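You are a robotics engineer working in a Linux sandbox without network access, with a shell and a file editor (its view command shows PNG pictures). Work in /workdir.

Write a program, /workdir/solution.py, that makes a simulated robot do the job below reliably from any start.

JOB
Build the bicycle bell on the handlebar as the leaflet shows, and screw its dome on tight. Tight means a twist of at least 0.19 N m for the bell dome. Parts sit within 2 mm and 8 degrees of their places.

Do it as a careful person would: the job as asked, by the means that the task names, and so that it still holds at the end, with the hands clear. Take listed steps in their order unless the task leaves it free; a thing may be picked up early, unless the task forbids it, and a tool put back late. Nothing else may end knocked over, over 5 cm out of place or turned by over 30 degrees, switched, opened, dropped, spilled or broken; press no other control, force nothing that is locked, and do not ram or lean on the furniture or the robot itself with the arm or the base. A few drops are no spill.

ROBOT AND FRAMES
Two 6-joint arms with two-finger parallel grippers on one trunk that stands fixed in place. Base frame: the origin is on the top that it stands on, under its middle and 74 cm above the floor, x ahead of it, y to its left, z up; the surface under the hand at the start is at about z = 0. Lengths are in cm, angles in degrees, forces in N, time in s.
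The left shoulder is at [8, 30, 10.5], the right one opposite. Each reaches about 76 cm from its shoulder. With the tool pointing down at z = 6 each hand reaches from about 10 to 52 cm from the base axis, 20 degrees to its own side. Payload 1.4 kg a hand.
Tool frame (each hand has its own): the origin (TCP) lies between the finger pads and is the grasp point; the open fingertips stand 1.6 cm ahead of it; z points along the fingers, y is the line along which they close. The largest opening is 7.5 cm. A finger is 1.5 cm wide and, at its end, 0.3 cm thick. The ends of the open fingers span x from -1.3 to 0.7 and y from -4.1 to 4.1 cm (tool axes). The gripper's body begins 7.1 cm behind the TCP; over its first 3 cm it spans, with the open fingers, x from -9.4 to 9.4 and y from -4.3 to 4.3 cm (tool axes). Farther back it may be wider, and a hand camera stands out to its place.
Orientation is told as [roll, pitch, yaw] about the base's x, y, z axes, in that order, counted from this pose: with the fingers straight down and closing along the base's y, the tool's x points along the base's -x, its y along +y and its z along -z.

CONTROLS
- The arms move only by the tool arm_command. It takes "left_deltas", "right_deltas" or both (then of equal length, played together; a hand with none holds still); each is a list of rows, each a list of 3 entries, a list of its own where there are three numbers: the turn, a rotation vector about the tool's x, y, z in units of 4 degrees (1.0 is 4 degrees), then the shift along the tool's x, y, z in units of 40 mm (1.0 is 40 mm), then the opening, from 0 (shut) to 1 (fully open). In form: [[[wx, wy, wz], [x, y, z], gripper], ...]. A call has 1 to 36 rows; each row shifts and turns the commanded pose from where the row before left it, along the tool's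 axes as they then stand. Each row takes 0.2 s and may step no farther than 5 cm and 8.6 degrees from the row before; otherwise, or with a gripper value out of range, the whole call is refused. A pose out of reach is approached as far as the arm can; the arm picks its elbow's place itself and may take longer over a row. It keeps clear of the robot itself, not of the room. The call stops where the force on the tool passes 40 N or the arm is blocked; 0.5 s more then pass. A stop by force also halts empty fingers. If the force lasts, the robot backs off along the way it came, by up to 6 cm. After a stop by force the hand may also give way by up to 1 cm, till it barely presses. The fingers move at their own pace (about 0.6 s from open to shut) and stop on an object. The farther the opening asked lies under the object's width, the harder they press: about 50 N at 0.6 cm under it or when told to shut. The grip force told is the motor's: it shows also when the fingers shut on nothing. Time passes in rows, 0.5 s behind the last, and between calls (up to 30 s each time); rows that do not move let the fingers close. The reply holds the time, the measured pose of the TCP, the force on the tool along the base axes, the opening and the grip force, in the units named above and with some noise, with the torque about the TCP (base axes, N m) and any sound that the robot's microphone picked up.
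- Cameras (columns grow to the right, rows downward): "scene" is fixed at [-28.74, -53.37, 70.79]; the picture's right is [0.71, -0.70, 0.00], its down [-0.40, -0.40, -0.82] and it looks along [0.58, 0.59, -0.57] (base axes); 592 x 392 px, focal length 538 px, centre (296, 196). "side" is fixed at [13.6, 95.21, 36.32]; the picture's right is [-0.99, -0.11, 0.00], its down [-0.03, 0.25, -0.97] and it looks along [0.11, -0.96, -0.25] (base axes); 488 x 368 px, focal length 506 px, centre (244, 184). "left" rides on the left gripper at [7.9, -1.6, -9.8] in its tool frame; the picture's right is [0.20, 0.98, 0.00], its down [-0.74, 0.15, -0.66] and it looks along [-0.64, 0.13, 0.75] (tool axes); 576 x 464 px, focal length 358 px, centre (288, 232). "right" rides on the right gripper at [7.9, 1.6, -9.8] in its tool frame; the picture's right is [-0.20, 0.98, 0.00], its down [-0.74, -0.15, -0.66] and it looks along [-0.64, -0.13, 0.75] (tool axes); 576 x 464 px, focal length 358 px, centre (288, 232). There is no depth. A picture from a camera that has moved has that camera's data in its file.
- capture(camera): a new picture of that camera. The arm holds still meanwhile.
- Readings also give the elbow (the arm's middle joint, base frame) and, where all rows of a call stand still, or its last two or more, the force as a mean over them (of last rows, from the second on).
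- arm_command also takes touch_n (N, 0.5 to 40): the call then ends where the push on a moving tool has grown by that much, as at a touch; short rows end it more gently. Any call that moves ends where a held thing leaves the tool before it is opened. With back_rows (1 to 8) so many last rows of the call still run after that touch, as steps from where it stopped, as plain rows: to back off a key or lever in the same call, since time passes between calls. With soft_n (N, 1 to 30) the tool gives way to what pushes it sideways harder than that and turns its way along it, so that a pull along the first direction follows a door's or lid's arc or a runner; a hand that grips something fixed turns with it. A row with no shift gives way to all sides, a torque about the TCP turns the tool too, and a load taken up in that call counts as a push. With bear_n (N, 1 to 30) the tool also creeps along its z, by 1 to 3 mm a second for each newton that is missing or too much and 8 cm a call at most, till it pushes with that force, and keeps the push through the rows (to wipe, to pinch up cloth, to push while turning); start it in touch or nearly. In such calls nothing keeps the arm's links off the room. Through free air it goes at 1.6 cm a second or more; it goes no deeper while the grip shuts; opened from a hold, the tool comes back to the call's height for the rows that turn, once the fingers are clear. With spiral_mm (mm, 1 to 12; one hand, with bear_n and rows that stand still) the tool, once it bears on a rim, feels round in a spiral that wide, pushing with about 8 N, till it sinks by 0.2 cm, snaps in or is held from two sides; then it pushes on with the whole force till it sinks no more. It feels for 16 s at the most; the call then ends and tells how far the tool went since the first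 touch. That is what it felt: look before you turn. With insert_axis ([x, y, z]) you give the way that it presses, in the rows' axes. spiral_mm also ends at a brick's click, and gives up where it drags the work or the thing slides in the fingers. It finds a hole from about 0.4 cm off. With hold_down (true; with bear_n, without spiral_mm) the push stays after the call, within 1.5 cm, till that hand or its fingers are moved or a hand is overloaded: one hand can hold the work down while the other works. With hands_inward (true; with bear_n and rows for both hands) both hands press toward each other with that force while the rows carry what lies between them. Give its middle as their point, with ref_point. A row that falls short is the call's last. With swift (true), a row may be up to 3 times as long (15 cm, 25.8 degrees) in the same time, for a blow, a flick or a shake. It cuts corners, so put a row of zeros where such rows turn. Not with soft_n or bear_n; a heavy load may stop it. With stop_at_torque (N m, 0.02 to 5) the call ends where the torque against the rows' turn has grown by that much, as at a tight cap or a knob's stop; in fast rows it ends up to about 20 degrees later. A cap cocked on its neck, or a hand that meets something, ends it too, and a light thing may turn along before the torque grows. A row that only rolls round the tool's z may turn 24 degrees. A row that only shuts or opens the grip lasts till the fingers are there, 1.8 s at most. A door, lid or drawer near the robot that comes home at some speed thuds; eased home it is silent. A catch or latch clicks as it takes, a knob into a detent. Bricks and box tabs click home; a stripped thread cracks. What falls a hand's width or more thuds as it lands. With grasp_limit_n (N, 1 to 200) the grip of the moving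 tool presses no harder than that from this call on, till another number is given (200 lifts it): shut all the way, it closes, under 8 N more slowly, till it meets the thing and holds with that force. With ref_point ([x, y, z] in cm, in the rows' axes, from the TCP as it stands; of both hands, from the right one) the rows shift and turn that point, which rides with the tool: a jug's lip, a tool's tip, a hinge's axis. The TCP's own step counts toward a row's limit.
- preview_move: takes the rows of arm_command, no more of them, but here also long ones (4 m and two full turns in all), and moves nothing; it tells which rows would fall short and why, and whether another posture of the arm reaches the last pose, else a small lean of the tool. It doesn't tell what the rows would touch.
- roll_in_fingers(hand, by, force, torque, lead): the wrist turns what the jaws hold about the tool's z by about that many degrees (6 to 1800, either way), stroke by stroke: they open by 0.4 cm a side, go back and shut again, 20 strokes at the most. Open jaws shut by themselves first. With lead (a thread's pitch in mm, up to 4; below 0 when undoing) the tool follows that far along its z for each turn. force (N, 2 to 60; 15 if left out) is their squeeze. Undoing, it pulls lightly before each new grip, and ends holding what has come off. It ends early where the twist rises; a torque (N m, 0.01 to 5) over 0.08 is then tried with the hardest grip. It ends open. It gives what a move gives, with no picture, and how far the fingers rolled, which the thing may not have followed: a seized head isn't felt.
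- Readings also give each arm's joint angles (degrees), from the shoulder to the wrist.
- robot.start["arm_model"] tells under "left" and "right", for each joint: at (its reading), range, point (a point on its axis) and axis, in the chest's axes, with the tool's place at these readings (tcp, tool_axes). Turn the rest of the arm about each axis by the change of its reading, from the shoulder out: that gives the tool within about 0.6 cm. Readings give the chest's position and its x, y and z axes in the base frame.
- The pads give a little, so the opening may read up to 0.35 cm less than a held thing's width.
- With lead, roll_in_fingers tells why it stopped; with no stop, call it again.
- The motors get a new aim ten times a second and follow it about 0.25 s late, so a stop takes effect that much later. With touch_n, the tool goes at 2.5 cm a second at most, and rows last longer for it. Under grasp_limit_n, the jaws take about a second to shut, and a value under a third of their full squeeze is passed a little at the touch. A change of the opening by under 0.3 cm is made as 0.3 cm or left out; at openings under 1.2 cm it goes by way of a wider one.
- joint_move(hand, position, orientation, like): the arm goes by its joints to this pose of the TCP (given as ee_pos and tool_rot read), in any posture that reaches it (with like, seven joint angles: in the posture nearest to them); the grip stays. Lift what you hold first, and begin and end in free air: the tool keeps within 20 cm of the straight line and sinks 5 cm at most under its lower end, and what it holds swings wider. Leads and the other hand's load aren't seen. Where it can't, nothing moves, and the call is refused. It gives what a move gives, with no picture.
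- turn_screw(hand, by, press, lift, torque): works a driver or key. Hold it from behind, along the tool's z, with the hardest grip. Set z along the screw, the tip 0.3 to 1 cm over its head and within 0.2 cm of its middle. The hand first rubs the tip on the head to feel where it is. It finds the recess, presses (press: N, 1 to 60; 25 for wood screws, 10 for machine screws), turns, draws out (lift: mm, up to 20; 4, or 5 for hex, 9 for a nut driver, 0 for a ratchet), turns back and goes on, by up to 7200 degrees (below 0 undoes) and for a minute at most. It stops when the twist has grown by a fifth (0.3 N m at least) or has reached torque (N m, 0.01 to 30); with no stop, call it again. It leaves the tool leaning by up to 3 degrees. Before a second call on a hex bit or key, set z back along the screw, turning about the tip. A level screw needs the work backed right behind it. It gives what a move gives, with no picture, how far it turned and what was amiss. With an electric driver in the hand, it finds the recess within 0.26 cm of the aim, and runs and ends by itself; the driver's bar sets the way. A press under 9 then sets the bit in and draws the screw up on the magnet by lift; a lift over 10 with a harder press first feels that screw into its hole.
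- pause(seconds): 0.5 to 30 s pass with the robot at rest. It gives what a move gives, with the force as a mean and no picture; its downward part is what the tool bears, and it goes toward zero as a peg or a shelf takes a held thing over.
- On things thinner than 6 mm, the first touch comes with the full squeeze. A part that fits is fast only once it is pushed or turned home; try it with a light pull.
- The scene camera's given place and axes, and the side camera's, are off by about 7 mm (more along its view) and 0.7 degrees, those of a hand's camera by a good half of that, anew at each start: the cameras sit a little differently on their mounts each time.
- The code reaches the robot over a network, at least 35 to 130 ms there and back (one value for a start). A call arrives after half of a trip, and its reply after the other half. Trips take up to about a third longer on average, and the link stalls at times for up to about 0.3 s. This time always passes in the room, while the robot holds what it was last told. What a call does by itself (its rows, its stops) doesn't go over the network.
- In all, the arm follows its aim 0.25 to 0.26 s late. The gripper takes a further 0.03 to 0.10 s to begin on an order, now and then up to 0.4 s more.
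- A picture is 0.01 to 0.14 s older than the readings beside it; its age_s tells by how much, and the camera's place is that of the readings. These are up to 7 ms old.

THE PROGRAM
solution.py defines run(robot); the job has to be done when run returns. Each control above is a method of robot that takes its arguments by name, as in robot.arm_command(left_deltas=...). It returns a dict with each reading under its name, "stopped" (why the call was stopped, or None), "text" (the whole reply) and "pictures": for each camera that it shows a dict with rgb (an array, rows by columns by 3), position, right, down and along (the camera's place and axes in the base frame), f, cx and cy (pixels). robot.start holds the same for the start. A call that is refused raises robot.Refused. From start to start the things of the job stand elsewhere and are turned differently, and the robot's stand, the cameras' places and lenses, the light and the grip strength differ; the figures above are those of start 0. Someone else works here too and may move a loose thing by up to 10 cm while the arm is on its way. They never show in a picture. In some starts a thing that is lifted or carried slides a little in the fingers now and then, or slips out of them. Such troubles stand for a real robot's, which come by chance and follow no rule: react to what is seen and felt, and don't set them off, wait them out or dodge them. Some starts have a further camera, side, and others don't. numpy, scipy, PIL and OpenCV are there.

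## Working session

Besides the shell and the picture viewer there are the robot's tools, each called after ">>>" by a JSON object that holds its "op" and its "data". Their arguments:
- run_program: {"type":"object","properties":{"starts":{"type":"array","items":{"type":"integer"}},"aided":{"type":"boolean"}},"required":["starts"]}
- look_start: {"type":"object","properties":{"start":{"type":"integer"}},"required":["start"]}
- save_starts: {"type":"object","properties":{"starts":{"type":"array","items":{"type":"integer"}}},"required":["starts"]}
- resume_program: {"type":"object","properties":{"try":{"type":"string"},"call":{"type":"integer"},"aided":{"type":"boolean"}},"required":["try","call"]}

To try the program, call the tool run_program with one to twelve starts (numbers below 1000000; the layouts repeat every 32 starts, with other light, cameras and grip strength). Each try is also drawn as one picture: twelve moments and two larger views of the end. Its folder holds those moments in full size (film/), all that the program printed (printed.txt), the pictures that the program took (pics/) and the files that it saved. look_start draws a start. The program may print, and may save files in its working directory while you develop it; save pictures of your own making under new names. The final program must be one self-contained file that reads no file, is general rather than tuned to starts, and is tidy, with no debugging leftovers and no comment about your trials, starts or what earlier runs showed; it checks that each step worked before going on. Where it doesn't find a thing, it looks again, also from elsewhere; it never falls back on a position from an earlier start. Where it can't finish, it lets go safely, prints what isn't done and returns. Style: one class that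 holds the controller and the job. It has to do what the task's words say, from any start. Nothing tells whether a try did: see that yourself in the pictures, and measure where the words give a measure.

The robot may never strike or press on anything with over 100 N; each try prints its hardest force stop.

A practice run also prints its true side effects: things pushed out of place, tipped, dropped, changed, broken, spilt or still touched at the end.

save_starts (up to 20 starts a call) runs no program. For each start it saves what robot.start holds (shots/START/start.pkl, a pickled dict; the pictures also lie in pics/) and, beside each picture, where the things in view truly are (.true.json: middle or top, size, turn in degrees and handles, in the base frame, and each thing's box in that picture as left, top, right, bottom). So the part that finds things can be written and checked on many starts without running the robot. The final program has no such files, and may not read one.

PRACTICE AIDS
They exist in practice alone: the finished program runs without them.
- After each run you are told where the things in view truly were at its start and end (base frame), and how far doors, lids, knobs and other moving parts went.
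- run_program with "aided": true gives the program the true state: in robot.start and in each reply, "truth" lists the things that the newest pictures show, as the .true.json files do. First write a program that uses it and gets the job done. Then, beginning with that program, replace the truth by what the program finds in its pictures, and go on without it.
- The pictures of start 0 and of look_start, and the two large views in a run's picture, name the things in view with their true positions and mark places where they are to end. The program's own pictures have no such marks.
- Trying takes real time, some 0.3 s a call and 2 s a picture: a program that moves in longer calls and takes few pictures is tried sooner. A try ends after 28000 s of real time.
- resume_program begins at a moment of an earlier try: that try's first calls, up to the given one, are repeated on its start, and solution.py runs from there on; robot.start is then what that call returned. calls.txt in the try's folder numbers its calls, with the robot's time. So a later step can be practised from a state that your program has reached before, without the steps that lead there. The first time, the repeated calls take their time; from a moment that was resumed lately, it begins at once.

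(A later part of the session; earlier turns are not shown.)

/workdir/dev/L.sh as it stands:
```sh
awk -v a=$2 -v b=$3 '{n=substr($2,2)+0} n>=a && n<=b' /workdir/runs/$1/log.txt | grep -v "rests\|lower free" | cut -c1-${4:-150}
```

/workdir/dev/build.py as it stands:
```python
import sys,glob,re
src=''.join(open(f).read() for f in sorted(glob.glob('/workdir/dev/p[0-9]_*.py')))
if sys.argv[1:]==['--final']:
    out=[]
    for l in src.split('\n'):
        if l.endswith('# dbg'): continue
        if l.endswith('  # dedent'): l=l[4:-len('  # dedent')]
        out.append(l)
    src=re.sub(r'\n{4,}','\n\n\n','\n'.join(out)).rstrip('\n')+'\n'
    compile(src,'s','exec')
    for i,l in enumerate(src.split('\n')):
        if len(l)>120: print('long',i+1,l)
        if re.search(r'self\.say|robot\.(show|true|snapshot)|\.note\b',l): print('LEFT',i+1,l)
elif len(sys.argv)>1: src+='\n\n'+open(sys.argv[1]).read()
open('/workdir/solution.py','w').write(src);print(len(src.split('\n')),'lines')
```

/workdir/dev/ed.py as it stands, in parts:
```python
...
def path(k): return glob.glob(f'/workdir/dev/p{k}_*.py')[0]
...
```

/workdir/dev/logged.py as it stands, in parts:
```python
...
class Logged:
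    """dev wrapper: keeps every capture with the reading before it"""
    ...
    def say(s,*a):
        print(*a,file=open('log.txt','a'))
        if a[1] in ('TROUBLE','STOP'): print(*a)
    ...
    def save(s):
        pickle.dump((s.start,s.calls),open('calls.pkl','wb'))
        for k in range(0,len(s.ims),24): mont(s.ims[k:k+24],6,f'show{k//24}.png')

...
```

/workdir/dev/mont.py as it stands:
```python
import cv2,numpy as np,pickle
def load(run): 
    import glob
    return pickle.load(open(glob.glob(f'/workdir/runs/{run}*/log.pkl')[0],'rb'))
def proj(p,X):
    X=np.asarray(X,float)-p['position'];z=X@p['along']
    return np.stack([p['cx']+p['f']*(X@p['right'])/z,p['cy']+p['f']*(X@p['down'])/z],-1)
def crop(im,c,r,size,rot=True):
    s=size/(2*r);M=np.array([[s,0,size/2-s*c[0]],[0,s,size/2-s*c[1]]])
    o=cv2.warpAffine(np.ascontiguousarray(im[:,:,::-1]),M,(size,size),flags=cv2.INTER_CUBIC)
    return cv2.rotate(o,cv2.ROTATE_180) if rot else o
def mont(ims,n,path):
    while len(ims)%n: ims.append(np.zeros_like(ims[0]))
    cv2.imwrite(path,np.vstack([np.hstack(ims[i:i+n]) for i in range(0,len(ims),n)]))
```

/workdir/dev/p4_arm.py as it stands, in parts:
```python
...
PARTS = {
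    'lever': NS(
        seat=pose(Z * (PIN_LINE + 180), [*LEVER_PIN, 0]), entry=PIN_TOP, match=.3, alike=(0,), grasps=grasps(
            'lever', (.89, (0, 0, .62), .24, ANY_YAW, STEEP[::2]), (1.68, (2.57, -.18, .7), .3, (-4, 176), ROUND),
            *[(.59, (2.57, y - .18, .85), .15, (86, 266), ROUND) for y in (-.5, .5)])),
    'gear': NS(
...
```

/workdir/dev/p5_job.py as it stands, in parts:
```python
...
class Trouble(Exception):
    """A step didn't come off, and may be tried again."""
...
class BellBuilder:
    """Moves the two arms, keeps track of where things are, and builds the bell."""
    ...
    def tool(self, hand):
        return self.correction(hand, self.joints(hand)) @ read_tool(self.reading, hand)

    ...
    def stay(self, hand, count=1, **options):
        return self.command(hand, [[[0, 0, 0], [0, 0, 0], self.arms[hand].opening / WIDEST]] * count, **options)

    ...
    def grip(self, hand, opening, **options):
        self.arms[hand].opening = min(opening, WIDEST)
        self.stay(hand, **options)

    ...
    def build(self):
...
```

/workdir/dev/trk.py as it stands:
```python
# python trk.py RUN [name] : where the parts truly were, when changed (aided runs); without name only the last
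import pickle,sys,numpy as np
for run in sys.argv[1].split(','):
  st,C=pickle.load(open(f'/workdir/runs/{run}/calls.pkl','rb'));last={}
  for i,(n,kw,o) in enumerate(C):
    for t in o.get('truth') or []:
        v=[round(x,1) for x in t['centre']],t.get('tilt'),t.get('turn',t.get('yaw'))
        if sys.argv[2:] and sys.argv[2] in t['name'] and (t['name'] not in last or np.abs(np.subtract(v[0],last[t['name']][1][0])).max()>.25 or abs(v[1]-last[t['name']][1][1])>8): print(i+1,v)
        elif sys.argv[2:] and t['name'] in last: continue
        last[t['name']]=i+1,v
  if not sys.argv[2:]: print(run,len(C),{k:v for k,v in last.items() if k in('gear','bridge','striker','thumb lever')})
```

View /tmp/a.png

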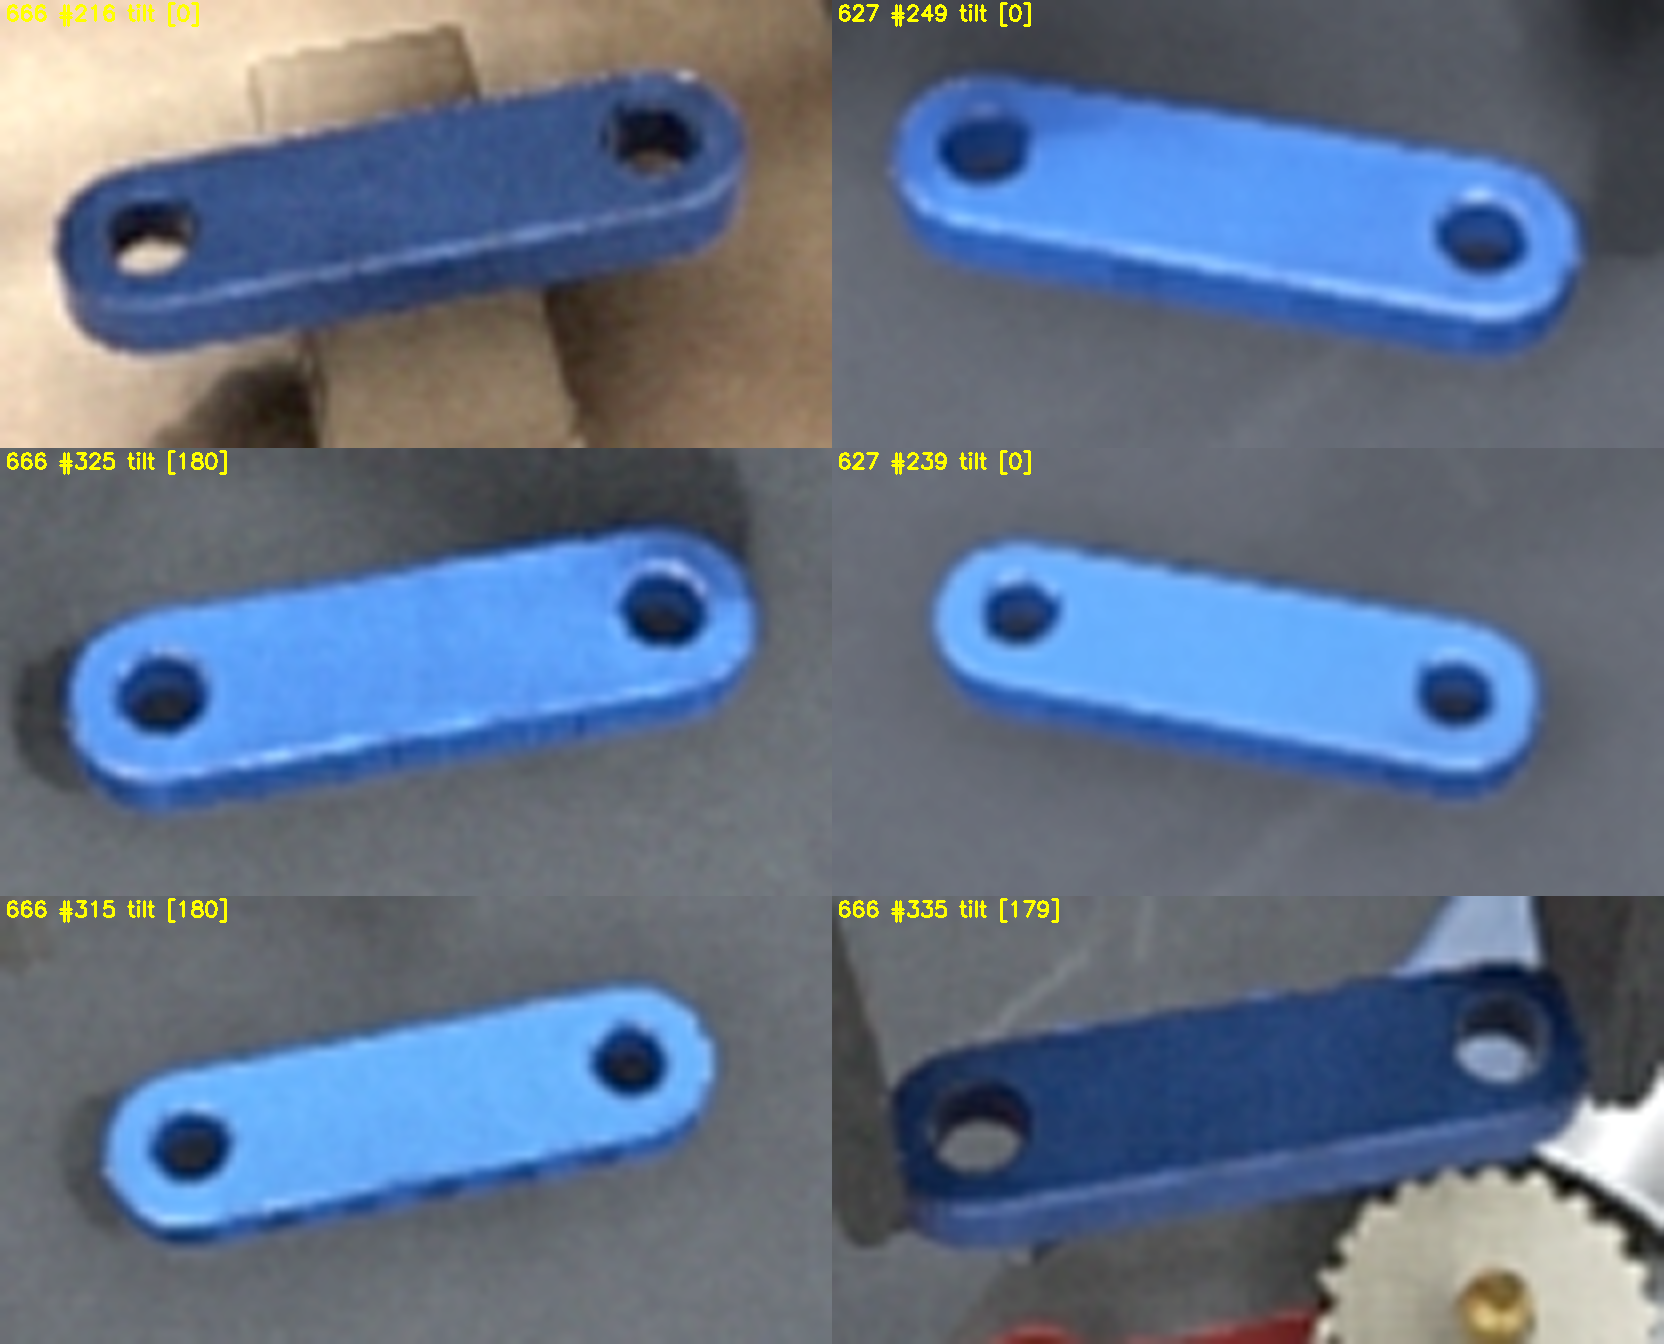

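```bash
cd /workdir/dev; cat > g39.py <<'E'
# final true tilt / yaw / offset of the parts in aided runs: python g39.py 046 047 ...
import pickle,sys,glob,os,numpy as np
wrap=lambda a,p=360:(a+p/2)%p-p/2
rows=[]
for pre in sys.argv[1:]:
  for d in sorted(glob.glob(f'/workdir/runs/{pre}_*')):
    cache=d+'/final.pkl'
    if not os.path.exists(cache):
        if not os.path.exists(d+'/calls.pkl'): continue
        st,C=pickle.load(open(d+'/calls.pkl','rb'));last={}
        for n,kw,o in C:
            for t in o.get('truth') or []: last[t['name']]=t
        pickle.dump(last,open(cache,'wb'))
    last=pickle.load(open(cache,'rb'))
    if 'bell dome' not in last: continue
    s=int(d.split('start')[1])%32; turn=-44.3 if s in(13,19) else 0
    c=np.array(last['bell dome']['centre']); R=np.array([[np.cos(np.radians(turn)),np.sin(np.radians(turn))],[-np.sin(np.radians(turn)),np.cos(np.radians(turn))]])
    out=[]
    for name,yaw,per,off,z in(('thumb lever',-90,360,(-2.4,-.78),7.9),('gear',0,1,(0,1.36),7.6),('bridge',42.8,180,(-.95,.48),8.3),('striker',90,180,(0,0),8.4),('bell dome',0,1,(0,0),9.1)):
        t=last[name]; tilt=min(t['tilt'],180-t['tilt']) if name=='bridge' else t['tilt']; e=round(wrap(t['yaw']-turn-yaw,per)) if per>1 else 0
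        p=np.r_[R@(np.array(t['centre'])-c)[:2]-off,t['centre'][2]-z]
        out+=[tilt,e,round(np.linalg.norm(p),2)]
    rows.append(out)
    if np.hypot(out[0],out[1])>6.2 or max(np.hypot(out[3::3],out[4::3]))>4 or max(out[2::3])>.17: print(os.path.basename(d),out)
A=np.array(rows,float); print(len(A)); print('median',np.median(A,0)); print('lever tilts',np.bincount(A[:,0].astype(int).clip(0,12)),'yaw',np.bincount(np.abs(A[:,1]).astype(int).clip(0,12)))
E
python g39.py 046 047 049 051 053
```

```text
046_start425 [6, -2, np.float64(0.08), 3, 0, np.float64(0.06), 3, 0, np.float64(0.05), 0, 0, np.float64(0.0), 0, 0, np.float64(0.0)]
047_start480 [6, 2, np.float64(0.02), 3, 0, np.float64(0.04), 3, 0, np.float64(0.05), 0, 1, np.float64(0.0), 0, 0, np.float64(0.0)]
047_start489 [5, 4, np.float64(0.02), 1, 0, np.float64(0.04), 2, 0, np.float64(0.05), 0, -1, np.float64(0.0), 0, 0, np.float64(0.0)]
047_start499 [6, 2, np.float64(0.09), 2, 0, np.float64(0.06), 3, 0, np.float64(0.06), 0, -2, np.float64(0.14), 0, 0, np.float64(0.0)]
049_start617 [5, 0, np.float64(0.08), 1, 0, np.float64(0.04), 82, 17, np.float64(0.94), 0, -33, np.float64(0.0), 0, 0, np.float64(0.0)]
051_start617 [6, 3, np.float64(0.02), 3, 0, np.float64(0.06), 3, -1, np.float64(0.05), 0, 0, np.float64(0.0), 0, 0, np.float64(0.0)]
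051_start632 [6, 2, np.float64(13.85), 3, 0, np.float64(13.89), 3, 1, np.float64(13.91), 90, 15, np.float64(25.77), 0, 0, np.float64(7.8)]
051_start635 [6, 3, np.float64(0.02), 2, 0, np.float64(0.04), 3, -1, np.float64(0.05), 0, 0, np.float64(0.1), 0, 0, np.float64(0.0)]
053_start640 [6, 2, np.float64(0.02), 3, 0, np.float64(0.06), 3, 0, np.float64(0.05), 1, 1, np.float64(0.0), 0, 0, np.float64(0.0)]
053_start663 [6, 1, np.float64(0.02), 3, 0, np.float64(0.06), 4, -1, np.float64(0.05), 1, 1, np.float64(0.0), 0, 0, np.float64(0.0)]
60
median [5.   0.   0.02 2.   0.   0.06 3.   0.   0.05 0.   0.   0.   0.   0.
 0.  ]
lever tilts [ 0  0  0  0  1 35 24] yaw [22 24  8  5  1]
```

```bash
cd /workdir/dev; rm -f ../runs/053_*/state*.pkl; cat e_drop.py; python build.py e_drop.py; df -h /workdir | tail -1
```

```text
def run(robot):
    import os
    num=int(os.getcwd().split('start')[-1]);robot = __import__('logged').Logged(robot, globals())
    b=BellBuilder(robot);over0=b.come_over;dice=np.random.default_rng(num)
    todo=set(dice.choice(list(PARTS),2,replace=False))
    def come_over(hand,seat):
        held=b.arms[hand].held
        if not 110<=num<200 or held.name not in todo: return over0(hand,seat)
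        todo.remove(held.name);bell=b.places['bell']
        for _ in range(200):
            off=shifted(seat,np.r_[dice.uniform(-4,4,2),POST_TOP+dice.uniform(.5,3)-seat[2,3]])
            if b.room(hand,bell@off@inv(held.T),held.width+.6)>.1 and inverse(b.arms[hand],bell@off@inv(held.T))[1]>2: break
        b.go(hand,bell@off@inv(held.T));b.grip(hand,held.width+.8);b.stay(hand,3)
        b.say('TEST DROP',held.name,off[:3,3]);raise Trouble('test drop')
    b.come_over=come_over
    try: b.build()
    finally:
        del b.come_over;robot.save()
2069 lines
/dev/vda        252G   22G   60G  27% /
```

```bash
cd /workdir/dev; cat > e_drop2.py <<'E'
def run(robot):
    import os
    num=int(os.getcwd().split('start')[-1]);robot = __import__('logged').Logged(robot, globals())
    b=BellBuilder(robot);follow0=b.follow;dice=np.random.default_rng(num)
    todo=set(dice.choice(list(PARTS),3,replace=False))
    def follow(hand,path,**options):
        held=b.arms[hand].held
        if not held or held.name not in todo or sys._getframe(1).f_code.co_name!='travel' or len(path)<6: return follow0(hand,path,**options)
        todo.remove(held.name);k=int(len(path)*dice.uniform(.05,.9))+1
        follow0(hand,path[:k]);b.grip(hand,held.width+.8);b.stay(hand,3)
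        b.say('TEST DROP',held.name,(b.tool(hand)@held.T)[:3,3]);raise Trouble('test drop')
    b.follow=follow
    try: b.build()
    finally:
        del b.follow;robot.save()
E
grep -n "def snapshot" -A8 logged.py; python build.py e_drop2.py
```

```text
29:    def snapshot(s,b): pickle.dump({k:v for k,v in vars(b).items() if k not in('robot','come_over')},open(f'state{s.n}.pkl','wb'))
30-    def save(s):
31-        pickle.dump((s.start,s.calls),open('calls.pkl','wb'))
32-        for k in range(0,len(s.ims),24): mont(s.ims[k:k+24],6,f'show{k//24}.png')
33-
34-def resumed(robot,G,path):
35-    r=Logged(robot,G);r.n=int(path.split('state')[-1][:-4]);b=object.__new__(G['BellBuilder']);vars(b).update(pickle.load(open(path,'rb')));b.robot=r
36-    return b
37-def _true(s,name,T,pic):
2066 lines
```

```bash
cd /workdir/dev; sed -i "s/not in('robot','come_over')/not in('robot','come_over','follow')/" logged.py; grep -n "^import sys" ../solution.py | head -2
```

```text
728:import sys; sys.path.insert(0, '/workdir/dev'); np.set_printoptions(linewidth=200, suppress=True, precision=2)  # dbg
```

>>> {"op": "run_program", "data": {"starts": [705,706,707,708,709,710,712,714,715,716,718,719], "aided": true}}

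```text
start 705: the program ran to its end; ended at 882 s after 563 calls; force stops 0; side effects: none; picture: runs/054_start705/film.png
truly, at the start (base frame, cm): thumb lever middle [12.5, 21.0, 0.7], turned 4.0 degrees; gear middle [35.7, 23.8, 2.0], turned -108.0 degrees; bridge middle [27.8, 18.5, 2.2], turned -108.0 degrees; striker middle [32.0, 32.9, 0.7], turned -36.0 degrees; bell dome middle [23.1, -29.6, 1.3], turned -157.0 degrees; bell parts board middle [31.6, 20.9, 1.1], turned -108.0 degrees; bell leaflet middle [54.9, 12.2, 13.3], turned -86.0 degrees
truly, at the end (base frame, cm): thumb lever middle [23.1, -1.8, 7.9], turned -90.0 degrees; striker middle [25.4, -1.0, 8.4], turned -90.0 degrees; bell dome middle [25.5, -1.0, 9.1], turned 28.0 degrees; bell parts board middle [31.6, 21.0, 1.1], turned -108.0 degrees; bell leaflet middle [54.9, 12.2, 13.3], turned -86.0 degrees
 118.5 #54 TROUBLE test drop
 295.5 #184 TROUBLE test drop
 554.4 #392 TROUBLE test drop
The bell is built; the twist on its dome was read as 0.38 N m.

start 706: the program ran to its end; ended at 1138 s after 720 calls; force stops 0; side effects: none; picture: runs/054_start706/film.png
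truly, at the start (base frame, cm): thumb lever middle [22.0, -9.1, 0.7], turned 78.0 degrees; gear middle [22.7, 20.9, 2.0], turned -67.0 degrees; bridge middle [20.3, 11.8, 2.2], turned -67.0 degrees; striker middle [36.1, -8.9, 0.7], turned -90.0 degrees; bell dome middle [33.1, -30.1, 1.3], turned 161.0 degrees; bell leaflet middle [56.9, 21.8, 13.3], turned -78.0 degrees; bell parts board middle [21.5, 16.1, 1.1], turned -67.0 degrees
truly, at the end (base frame, cm): thumb lever middle [28.1, -6.8, 7.9], turned -90.0 degrees; gear middle [30.5, -4.6, 7.6], turned 122.0 degrees; bridge middle [29.6, -5.5, 8.3], turned 43.0 degrees; striker middle [30.5, -6.0, 8.4], turned -90.0 degrees; bell dome middle [30.5, -6.0, 9.1], turned 56.0 degrees; bell parts board middle [21.5, 16.1, 1.1], turned -67.0 degrees; bell leaflet middle [56.9, 21.8, 13.3], turned -78.0 degrees
 105.4 #55 TROUBLE test drop
   [80 arm_command] STOP stopped in row 9 (right hand): the held thing left the tool; the commanded pose is now the measured one []
 138.6 #80 TROUBLE the lever has slipped out of the fingers
   [105 arm_command] STOP stopped in row 4 (right hand): the held thing left the tool; the commanded pose is now the measured one []
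 172.5 #105 TROUBLE the lever has slipped out of the fingers
 269.3 #186 TROUBLE test drop
 521.4 #315 TROUBLE the gear could not be measured
 727.8 #451 TROUBLE test drop
The bell is built; the twist on its dome was read as 0.39 N m.

start 707: the program ran to its end; ended at 1008 s after 721 calls; force stops 0; side effects: none; picture: runs/054_start707/film.png
truly, at the start (base frame, cm): thumb lever middle [18.2, -17.4, 0.7], turned 84.0 degrees; gear middle [36.0, 10.5, 2.0], turned -96.0 degrees; bridge middle [29.4, 3.7, 2.2], turned -96.0 degrees; striker middle [20.2, 17.5, 0.7], turned 23.0 degrees; bell dome middle [37.1, -30.0, 1.3], turned -34.0 degrees; bell leaflet middle [55.6, 8.4, 13.3], turned -78.0 degrees; bell parts board middle [32.6, 6.8, 1.1], turned -96.0 degrees; blue plug middle [20.2, 65.0, 0.8], turned 0.0 degrees
truly, at the end (base frame, cm): thumb lever middle [28.1, -16.8, 7.9], turned -90.0 degrees; gear middle [30.5, -14.6, 7.6], turned -88.0 degrees; bridge middle [29.5, -15.5, 8.3], turned -138.0 degrees; striker middle [30.5, -16.0, 8.4], turned -90.0 degrees; bell dome middle [30.5, -16.0, 9.1], turned 68.0 degrees; bell parts board middle [32.5, 6.9, 1.1], turned -96.0 degrees; blue plug middle [20.2, 65.0, 0.8], turned 0.0 degrees; bell leaflet middle [55.6, 8.4, 13.3], turned -78.0 degrees
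 109.6 #51 TROUBLE test drop
 253.2 #172 TROUBLE test drop
 329.3 #226 TROUBLE a finger has come down on something by the bridge
 372.2 #258 TROUBLE a finger has come down on something by the bridge
 418.9 #294 TROUBLE a finger has come down on something by the bridge
 463.4 #323 TROUBLE the fingers missed the bridge
 616.7 #449 TROUBLE test drop
The bell is built; the twist on its dome was read as 0.38 N m.

start 708: the program ran to its end; ended at 837 s after 558 calls; force stops 0; side effects: none; picture: runs/054_start708/film.png
truly, at the start (base frame, cm): thumb lever middle [24.2, -5.1, 0.7], turned -171.0 degrees; bridge middle [17.9, 15.7, 2.2], turned -118.0 degrees; striker middle [37.5, 27.3, 0.7], turned 148.0 degrees; bell dome middle [38.5, -32.0, 1.3], turned -78.0 degrees; bell leaflet middle [57.3, 19.1, 13.3], turned -102.0 degrees; bell parts board middle [22.0, 17.5, 1.1], turned -118.0 degrees
truly, at the end (base frame, cm): thumb lever middle [28.1, -6.8, 7.9], turned -90.0 degrees; gear middle [30.5, -4.7, 7.6], turned 64.0 degrees; bridge middle [29.5, -5.5, 8.3], turned -137.0 degrees; striker middle [30.5, -6.0, 8.4], turned 88.0 degrees; bell dome middle [30.5, -6.0, 9.1], turned -173.0 degrees; bell parts board middle [22.0, 17.6, 1.1], turned -118.0 degrees; bell leaflet middle [57.3, 19.1, 13.3], turned -102.0 degrees; blue plug middle [20.2, 75.0, 0.8], turned 0.0 degrees
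 183.2 #120 TROUBLE test drop
 217.9 #139 TROUBLE the fingers missed the lever
 323.7 #225 TROUBLE test drop
 496.3 #357 TROUBLE test drop
The bell is built; the twist on its dome was read as 0.40 N m.

start 709: the program ran to its end; ended at 1270 s after 750 calls; force stops 0; side effects: none; picture: runs/054_start709/film.png
truly, at the start (base frame, cm): thumb lever middle [25.9, 23.1, 0.7], turned -99.0 degrees; gear middle [21.7, 14.0, 2.0], turned -88.0 degrees; bridge middle [16.2, 6.3, 2.2], turned -88.0 degrees; striker middle [15.7, -5.7, 0.7], turned 120.0 degrees; bell dome middle [21.0, -33.0, 1.3], turned 94.0 degrees; bell leaflet middle [53.1, 2.4, 13.3], turned -95.0 degrees; bell parts board middle [18.9, 9.9, 1.1], turned -88.0 degrees
truly, at the end (base frame, cm): thumb lever middle [23.1, -11.8, 7.9], turned -89.0 degrees; striker middle [25.5, -11.0, 8.4], turned -91.0 degrees; bell dome middle [25.5, -11.0, 9.1], turned -26.0 degrees; bell parts board middle [18.9, 9.9, 1.1], turned -88.0 degrees; bell leaflet middle [53.1, 2.4, 13.3], turned -95.0 degrees
 352.5 #232 TROUBLE test drop
 460.4 #319 TROUBLE test drop
   [369 arm_command] STOP stopped in row 6 (right hand): the held thing left the tool; the commanded pose is now the measured one []
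 602.4 #369 TROUBLE the striker has slipped out of the fingers
 902.9 #549 TROUBLE test drop
The bell is built; the twist on its dome was read as 0.39 N m.

start 710: the program ran to its end; ended at 937 s after 635 calls; force stops 0; side effects: none; picture: runs/054_start710/film.png
truly, at the start (base frame, cm): thumb lever middle [18.5, 6.8, 0.7], turned 120.0 degrees; gear middle [35.7, 15.1, 2.0], turned -96.0 degrees; bridge middle [29.1, 8.2, 2.2], turned -96.0 degrees; striker middle [23.7, -9.0, 0.7], turned 121.0 degrees; bell dome middle [49.5, -27.6, 1.3], turned -26.0 degrees; bell parts board middle [32.3, 11.4, 1.1], turned -96.0 degrees; bell leaflet middle [53.7, 10.8, 13.3], turned -81.0 degrees; blue plug middle [20.2, 65.0, 0.8], turned 0.0 degrees
truly, at the end (base frame, cm): thumb lever middle [28.1, -16.8, 7.9], turned -88.0 degrees; gear middle [30.5, -14.7, 7.6], turned 159.0 degrees; bridge middle [29.5, -15.5, 8.3], turned -138.0 degrees; striker middle [30.5, -16.0, 8.4], turned 90.0 degrees; bell dome middle [30.5, -16.0, 9.1], turned 12.0 degrees; bell parts board middle [32.3, 11.4, 1.1], turned -96.0 degrees; blue plug middle [20.2, 65.0, 0.8], turned 0.0 degrees; bell leaflet middle [53.7, 10.8, 13.3], turned -81.0 degrees
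 111.0 #51 TROUBLE test drop
 204.0 #126 TROUBLE test drop
 431.1 #320 TROUBLE the striker has slipped out of the fingers
 486.9 #350 TROUBLE test drop
The bell is built; the twist on its dome was read as 0.47 N m.

start 712: the program ran to its end; ended at 1318 s after 795 calls; force stops 0; side effects: none; picture: runs/054_start712/film.png
truly, at the start (base frame, cm): thumb lever middle [24.2, -12.8, 0.7], turned -52.0 degrees; gear middle [26.6, 25.2, 2.0], turned -83.0 degrees; bridge middle [21.7, 17.1, 2.2], turned -83.0 degrees; striker middle [29.4, 8.2, 0.7], turned -11.0 degrees; bell dome middle [15.4, -17.8, 1.3], turned 44.0 degrees; bell leaflet middle [57.6, 22.7, 13.3], turned -101.0 degrees; bell parts board middle [24.1, 20.9, 1.1], turned -83.0 degrees
truly, at the end (base frame, cm): thumb lever middle [28.1, -6.8, 7.9], turned -90.0 degrees; gear middle [30.5, -4.7, 7.6], turned 7.0 degrees; bridge middle [29.6, -5.5, 8.3], turned -137.0 degrees; striker middle [30.4, -6.0, 8.4], turned -90.0 degrees; bell dome middle [30.5, -6.0, 9.1], turned -154.0 degrees; bell parts board middle [24.0, 20.9, 1.1], turned -83.0 degrees; bell leaflet middle [57.6, 22.7, 13.3], turned -101.0 degrees
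  99.4 #52 TROUBLE test drop
 198.5 #126 TROUBLE test drop
   [164 arm_command] STOP stopped in row 28 (left hand): the held thing left the tool; the commanded pose is now the measured one []
 263.1 #164 TROUBLE the gear has slipped out of the fingers
 297.0 #191 TROUBLE the fingers missed the gear
 331.3 #202 TROUBLE the gear is no longer where it was
 388.9 #231 TROUBLE the fingers missed the gear
   [271 arm_command] STOP stopped in row 9 (right hand): the held thing left the tool; the commanded pose is now the measured one []
 463.9 #271 TROUBLE the gear has slipped out of the fingers
 502.0 #283 TROUBLE the gear is no longer where it was
 552.5 #312 TROUBLE the fingers missed the gear
 840.1 #519 TROUBLE test drop
   [566 arm_command] STOP stopped in row 36 (right hand): the held thing left the tool; the commanded pose is now the measured one []
 943.6 #566 TROUBLE the striker has slipped out of the fingers
   [600 arm_command] STOP stopped in row 19 (right hand): the held thing left the tool; the commanded pose is now the measured one []
 999.2 #600 TROUBLE the striker has slipped out of the fingers
The bell is built; the twist on its dome was read as 0.45 N m.

start 714: the program ran to its end; ended at 976 s after 722 calls; force stops 0; side effects: none; picture: runs/054_start714/film.png
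truly, at the start (base frame, cm): thumb lever middle [10.0, 16.2, 0.7], turned -137.0 degrees; gear middle [25.3, 21.1, 2.0], turned -79.0 degrees; bridge middle [21.1, 12.6, 2.2], turned -79.0 degrees; striker middle [29.9, 27.8, 0.7], turned -166.0 degrees; bell dome middle [35.4, -16.0, 1.3], turned -92.0 degrees; bell leaflet middle [47.4, 24.2, 13.3], turned -89.0 degrees; bell parts board middle [23.2, 16.6, 1.1], turned -79.0 degrees
truly, at the end (base frame, cm): thumb lever middle [18.1, -6.8, 7.9], turned -89.0 degrees; gear middle [20.5, -4.7, 7.6], turned -37.0 degrees; bridge middle [19.5, -5.5, 8.3], turned 43.0 degrees; striker middle [20.5, -6.0, 8.4], turned 91.0 degrees; bell dome middle [20.5, -6.0, 9.1], turned 152.0 degrees; bell parts board middle [23.2, 16.6, 1.1], turned -78.0 degrees; bell leaflet middle [47.4, 24.2, 13.3], turned -89.0 degrees
   [117 arm_command] STOP stopped in row 7 (left hand): the held thing left the tool; the commanded pose is now the measured one []
 189.1 #117 TROUBLE the gear has slipped out of the fingers
 301.9 #208 TROUBLE test drop
 463.3 #388 TROUBLE the bridge would not go on
   [490 arm_command] STOP stopped in row 12 (left hand): the held thing left the tool; the commanded pose is now the measured one []
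 590.8 #490 TROUBLE the striker has slipped out of the fingers
 719.4 #591 TROUBLE test drop
The bell is built; the twist on its dome was read as 0.40 N m.

start 715: the program ran to its end; ended at 981 s after 604 calls; force stops 0; side effects: none; picture: runs/054_start715/film.png
truly, at the start (base frame, cm): thumb lever middle [21.6, 8.4, 0.7], turned -119.0 degrees; gear middle [39.3, 26.1, 2.0], turned -84.0 degrees; bridge middle [34.4, 18.0, 2.2], turned -84.0 degrees; striker middle [38.0, 35.2, 0.7], turned 175.0 degrees; bell dome middle [28.6, -20.9, 1.3], turned 54.0 degrees; bell parts board middle [36.7, 21.8, 1.1], turned -84.0 degrees; bell leaflet middle [59.4, 13.8, 13.3], turned -94.0 degrees
truly, at the end (base frame, cm): thumb lever middle [28.1, -1.8, 7.9], turned -89.0 degrees; gear middle [30.5, 0.3, 7.6], turned 106.0 degrees; bridge middle [29.5, -0.5, 8.3], turned -137.0 degrees; striker middle [30.4, -1.0, 8.4], turned -91.0 degrees; bell dome middle [30.5, -1.0, 9.1], turned 118.0 degrees; bell parts board middle [36.7, 21.8, 1.1], turned -84.0 degrees; bell leaflet middle [59.4, 13.8, 13.3], turned -94.0 degrees
 175.7 #110 TROUBLE test drop
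 361.5 #267 TROUBLE test drop
 502.5 #374 TROUBLE test drop
The bell is built; the twist on its dome was read as 0.40 N m.

start 716: the program ran to its end; ended at 5224 s after 1972 calls; force stops 0; side effects: none; picture: runs/054_start716/film.png
truly, at the start (base frame, cm): thumb lever middle [41.6, 0.5, 0.7], turned 22.0 degrees; gear middle [21.8, 18.1, 2.0], turned -109.0 degrees; bridge middle [13.9, 12.9, 2.2], turned -109.0 degrees; striker middle [41.0, 25.2, 0.7], turned -160.0 degrees; bell dome middle [20.1, -22.1, 1.3], turned 126.0 degrees; bell leaflet middle [62.1, 14.8, 13.3], turned -88.0 degrees; bell parts board middle [17.7, 15.3, 1.1], turned -109.0 degrees
truly, at the end (base frame, cm): thumb lever middle [28.1, -6.8, 7.9], turned -90.0 degrees; gear middle [30.4, 2.5, 7.0], turned -99.0 degrees; bridge middle [13.9, 12.9, 2.2], turned -109.0 degrees; striker middle [41.0, 25.2, 0.7], turned -160.0 degrees; bell dome middle [20.1, -22.1, 1.3], turned 126.0 degrees; bell parts board middle [17.7, 15.3, 1.1], turned -109.0 degrees; blue plug middle [20.2, 75.0, 0.8], turned 0.0 degrees; bell leaflet middle [62.1, 14.8, 13.3], turned -88.0 degrees
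 160.5 #103 TROUBLE test drop
 197.1 #117 TROUBLE the gear is no longer where it was
 341.3 #165 TROUBLE the gear is no longer where it was
 477.6 #203 TROUBLE the gear is no longer where it was
 630.6 #242 TROUBLE the gear is no longer where it was
 771.8 #298 TROUBLE the robot is in the way of its right arm
 900.1 #336 TROUBLE the gear lies out of reach
1222.4 #444 TROUBLE the gear is no longer where it was
1400.7 #513 TROUBLE the gear is no longer where it was
1870.7 #699 TROUBLE the gear is no longer where it was
1945.0 #729 TROUBLE the robot is in the way of its right arm
2032.8 #748 TROUBLE the gear is no longer where it was
2137.8 #772 TROUBLE the gear is no longer where it was
2318.4 #858 TROUBLE the gear is no longer where it was
2527.6 #971 TROUBLE the gear is no longer where it was
2720.1 #1025 TROUBLE the gear is no longer where it was
2928.5 #1088 TROUBLE the gear is no longer where it was
   [1091 arm_command] STOP stopped in row 36 (left hand): the arm was blocked (arm near the robot's body); the commanded pose is now the measured one []
2959.0 #1091 TROUBLE stopped in row 36 (left hand): the arm was blocked (arm near the robot's body); the commanded pose is now the measured one
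3447.6 #1276 TROUBLE the gear is no longer where it was
3783.8 #1406 TROUBLE the gear is no longer where it was
3910.7 #1459 TROUBLE the gear is no longer where it was
4235.4 #1595 TROUBLE the gear is no longer where it was
4639.4 #1768 TROUBLE the gear is no longer where it was
4980.4 #1901 TROUBLE the gear is no longer where it was
5189.9 #1967 TROUBLE the gear is no longer where it was
Stopped: the gear is no longer where it was. Still to do: check the lever, fit the gear, fit the bridge, fit the striker, fit the dome.

start 718: the program ran to its end; ended at 1039 s after 678 calls; force stops 0; side effects: none; picture: runs/054_start718/film.png
truly, at the start (base frame, cm): thumb lever middle [40.5, 7.8, 0.7], turned -150.0 degrees; gear middle [31.8, 22.4, 2.0], turned -120.0 degrees; bridge middle [23.1, 18.7, 2.2], turned -120.0 degrees; striker middle [25.7, 0.4, 0.7], turned 23.0 degrees; bell dome middle [22.3, -14.5, 1.3], turned -40.0 degrees; bell parts board middle [27.3, 20.4, 1.1], turned -120.0 degrees; bell leaflet middle [61.8, 8.5, 13.3], turned -88.0 degrees
truly, at the end (base frame, cm): thumb lever middle [28.1, -6.8, 7.9], turned -91.0 degrees; gear middle [30.5, -4.6, 7.6], turned -147.0 degrees; bridge middle [29.6, -5.5, 8.3], turned -137.0 degrees; striker middle [30.5, -6.0, 8.4], turned 90.0 degrees; bell dome middle [30.5, -6.0, 9.1], turned -25.0 degrees; bell parts board middle [27.2, 20.3, 1.1], turned -120.0 degrees; blue plug middle [20.2, 75.0, 0.8], turned 0.0 degrees
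 259.9 #196 TROUBLE test drop
 303.4 #207 TROUBLE the bridge is no longer where it was
 405.2 #267 TROUBLE the fingers missed the bridge
 439.6 #283 TROUBLE the robot is in the way of its right arm
   [316 arm_command] STOP stopped in row 20 (left hand): the held thing left the tool; the commanded pose is now the measured one []
 492.4 #316 TROUBLE the bridge has slipped out of the fingers
 625.6 #416 TROUBLE test drop
 790.8 #557 TROUBLE test drop
The bell is built; the twist on its dome was read as 0.41 N m.

start 719: the program ran to its end; ended at 1106 s after 760 calls; force stops 0; side effects: none; picture: runs/054_start719/film.png
truly, at the start (base frame, cm): thumb lever middle [33.7, 3.8, 0.7], turned 56.0 degrees; gear middle [32.7, 16.2, 2.0], turned -85.0 degrees; bridge middle [27.5, 8.2, 2.2], turned -85.0 degrees; striker middle [18.8, -18.9, 0.7], turned -41.0 degrees; bell dome middle [18.5, -8.8, 1.3], turned -76.0 degrees; bell parts board middle [30.0, 12.0, 1.1], turned -85.0 degrees; bell leaflet middle [54.3, 6.4, 13.3], turned -100.0 degrees; blue plug middle [20.2, 65.0, 0.8], turned 0.0 degrees
truly, at the end (base frame, cm): gear middle [30.5, -14.7, 7.6], turned 14.0 degrees; bridge middle [29.6, -15.5, 8.3], turned -137.0 degrees; striker middle [30.4, -16.0, 8.4], turned -90.0 degrees; bell dome middle [30.5, -16.0, 9.1], turned 111.0 degrees; bell parts board middle [30.0, 12.0, 1.1], turned -85.0 degrees; blue plug middle [20.2, 65.0, 0.8], turned 0.0 degrees; white plug middle [11.2, 65.1, 0.6], turned 0.0 degrees; bell leaflet middle [54.5, 6.4, 13.3], turned -100.0 degrees
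 120.8 #49 TROUBLE a finger has come down on something by the lever
 173.6 #80 TROUBLE test drop
 379.4 #230 TROUBLE test drop
 454.2 #260 TROUBLE the gear is no longer where it was
 685.3 #465 TROUBLE test drop
The bell is built; the twist on its dome was read as 0.45 N m.
```

```bash
cd /workdir/dev; python g39.py 054; grep -n "^def blobs" -A52 p3_vision.py | head -80; grep -n "^def hidden" -A16 p*_*.py; sh L.sh 054_start716 100 135 170 | grep -v "anchor" | head -30; python trk.py 054_start716 gear | head
```

```text
054_start710 [6, 2, np.float64(0.02), 3, 0, np.float64(0.06), 3, -1, np.float64(0.05), 0, 0, np.float64(0.0), 0, 0, np.float64(0.0)]
054_start716 [7, 0, np.float64(19.15), 0, 0, np.float64(25.43), 0, 28, np.float64(35.45), 0, -70, np.float64(52.28), 0, 0, np.float64(7.8)]
12
median [6.   0.   0.02 2.5  0.   0.06 3.   0.   0.05 0.   0.   0.   0.   0.
 0.  ]
lever tilts [0 0 0 0 0 4 7 1] yaw [6 5 1]
182:def blobs(pic, name):
183-    """The patches that may belong to a thing, largest first."""
184-    look = LOOKS[name]
185-    mask = (pic.tints[PAINTS.index(look.paint)] > .5) * uncovered(pic)
186-    _, _, stats, middles = cv2.connectedComponentsWithStats(mask)
187-    found = []
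188-    for count, pixel in zip(stats[1:, 4], middles[1:]):
189-        spot = cast(pic, pixel, 1.2)
190-        scale = pic.f / norm(spot - pic.T[:3, 3])
191-        if look.area[0] < count / scale ** 2 < look.area[1] and scale > 7 and norm(spot) < 70:
192-            found.append(NS(pixel=pixel, spot=spot, scale=scale, area=count / scale ** 2))
193-    return sorted(found, key=lambda blob: -blob.area)
194-
195-
196-def search(name, pic, blob, rest, floor, spread, screens=()):
197-    """Tries a thing at a patch in every yaw, lying in this way on a floor of this height."""
198-    body, look = SHAPES[name], LOOKS[name]
199-    poses = pose(np.outer(range(0, 360 if rest[0] % 180 else look.yaws, 12), Z)) @ lying(name, rest, floor)
200-    spot, large = cast(pic, blob.pixel, carry(poses[0], look.anchor)[2]), look.span > 2
201-    tries = sorted((slide(body, shifted(T, spot - carry(T, look.anchor)), pic, look.span * blob.scale, screens,
202-                          6 if large else 2) for T in poses), key=lambda tried: -tried[0])
203-    reaches = (18, 13) + WIDE if large else WIDE[3:]
204-    return max((fit(body, T, pic, spread, reaches, screens) for _, T in tries[:3]), key=lambda found: found.match)
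205-
206-
207-def locate(body, expected, pic, spread, screens=()):
208-    """The pose of a large thing that may show far from where it is expected."""
209-    starts = [(expected, WIDE), (expected, (24, 18, 13) + WIDE), (slide(body, expected, pic, 60, screens, 5)[1], WIDE)]
210-    return max((fit(body, T, pic, spread, reaches, screens, expected) for T, reaches in starts),
211-               key=lambda found: found.match)
212-
213-
214-def measure(body, pic, expected, tight, loose, screens=(), axes=np.eye(3)):
215-    """The pose of a thing near the expected one: within the tight spread, unless the loose one fits clearly better."""
216-    starts = [(expected, NARROW), (expected, WIDE), (slide(body, expected, pic, 15, screens)[1], WIDE[2:])]
217-    near, free = (max((fit(body, T, pic, spread, reaches, screens, expected, axes) for T, reaches in starts),
218-                      key=lambda found: found.match) for spread in (tight, loose))
219-    near.note = free.note = np.r_[near.match, free.match, gap(free.T, near.T)]  # dbg
220-    return free if free.match > 1.05 * near.match + .05 else near
221-
222-
223-def camera_on_tool(pic):
224-    """Corrects the told place of a hand's camera by where its own fingers show in a picture."""
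225-    view = NS(**vars(pic))
226-    view.T, view.screens = DOWN @ inv(pic.tool) @ pic.T, []
227-    starts = [slide(pic.fingers, shifted(DOWN, Z * depth), view, 24)[1] for depth in (-.4, 0, .4)]
228-    best = max((fit(pic.fingers, T, view, [.3, .3, .3, .5, .5, .5], WIDE) for T in starts), key=lambda f: f.match)
229-    return inv(best.T) @ view.T
230-
231-
232-def find_leaflet(pics, bell):
233-    """The leaflet's pose behind the handlebar, from where its printed face and its bright foot stand out."""
234-    lean = np.array([np.sin(np.radians(LEAFLET_LEAN)), 0, np.cos(np.radians(LEAFLET_LEAN))])
p3_vision.py:58:def hidden(placed, eyes, points, slack):
p3_vision.py-59-    """Which points lie behind or inside the placed shapes, these grown by the slack; each may have its own eye."""
p3_vision.py-60-    out = np.zeros(len(points), bool)
p3_vision.py-61-    for body, T in placed:
p3_vision.py-62-        back = inv(T)
p3_vision.py-63-        ends = carry(back, eyes), carry(back, points)
p3_vision.py-64-        for solid in body.solids:
p3_vision.py-65-            a, b = np.broadcast_arrays(*(end @ solid.normals.T - solid.offsets - slack for end in ends))
p3_vision.py-66-            near = ~((a > 0) & (b > 0)).any(1)
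p3_vision.py-67-            a, b = a[near], b[near]
p3_vision.py-68-            cross = a / np.where(a == b, 1e-9, a - b)
p3_vision.py-69-            out[near] |= np.where(a > 0, cross, 0).max(1) < np.where(b > 0, cross, 1).min(1)
p3_vision.py-70-    return out
p3_vision.py-71-
p3_vision.py-72-
p3_vision.py-73-def uncovered(pic):
p3_vision.py-74-    """Which pixels show something else than the camera's own hand."""
 160.5 #103 TEST DROP gear [30.34  2.23 10.57]
 160.5 #103 TROUBLE test drop
 185.8 #114 spotted gear 0.68 0.81 [ 10.88  55.98 148.55  44.98  -0.24   0.24]
 185.8 #114 == check lever
 185.8 #115 inspect lever 0.78 0.89 [ 2.82 -5.97 -1.28 -0.    0.    0.09] 0.79
 185.8 #115 == advance gear
 185.8 #115 plan gear left stop 1 total 1.42 efforts 0.88 0.54 pick [ -25.41  -17.05 -110.07   45.27    0.61    1.9 ] put [-8.42 14.49 59.9  30.72 -4.37  9.14] w 1.86
 197.1 #117 hover gear [ 0.01  0.01 -1.14 -0.04 -0.05 -0.06 -0.17 -0.13] 1.0 [-0.02  0.    0.72 -0.39  0.97 -0.01]
 197.1 #117 TROUBLE the gear is no longer where it was
1 ([21.8, 18.1, 2.0], 0, -109.0)
100 ([21.9, 18.3, 5.1], 2, -110.0)
101 ([30.4, 2.5, 10.9], 2, -100.0)
102 ([30.4, 2.5, 7.0], 0, -99.0)
```

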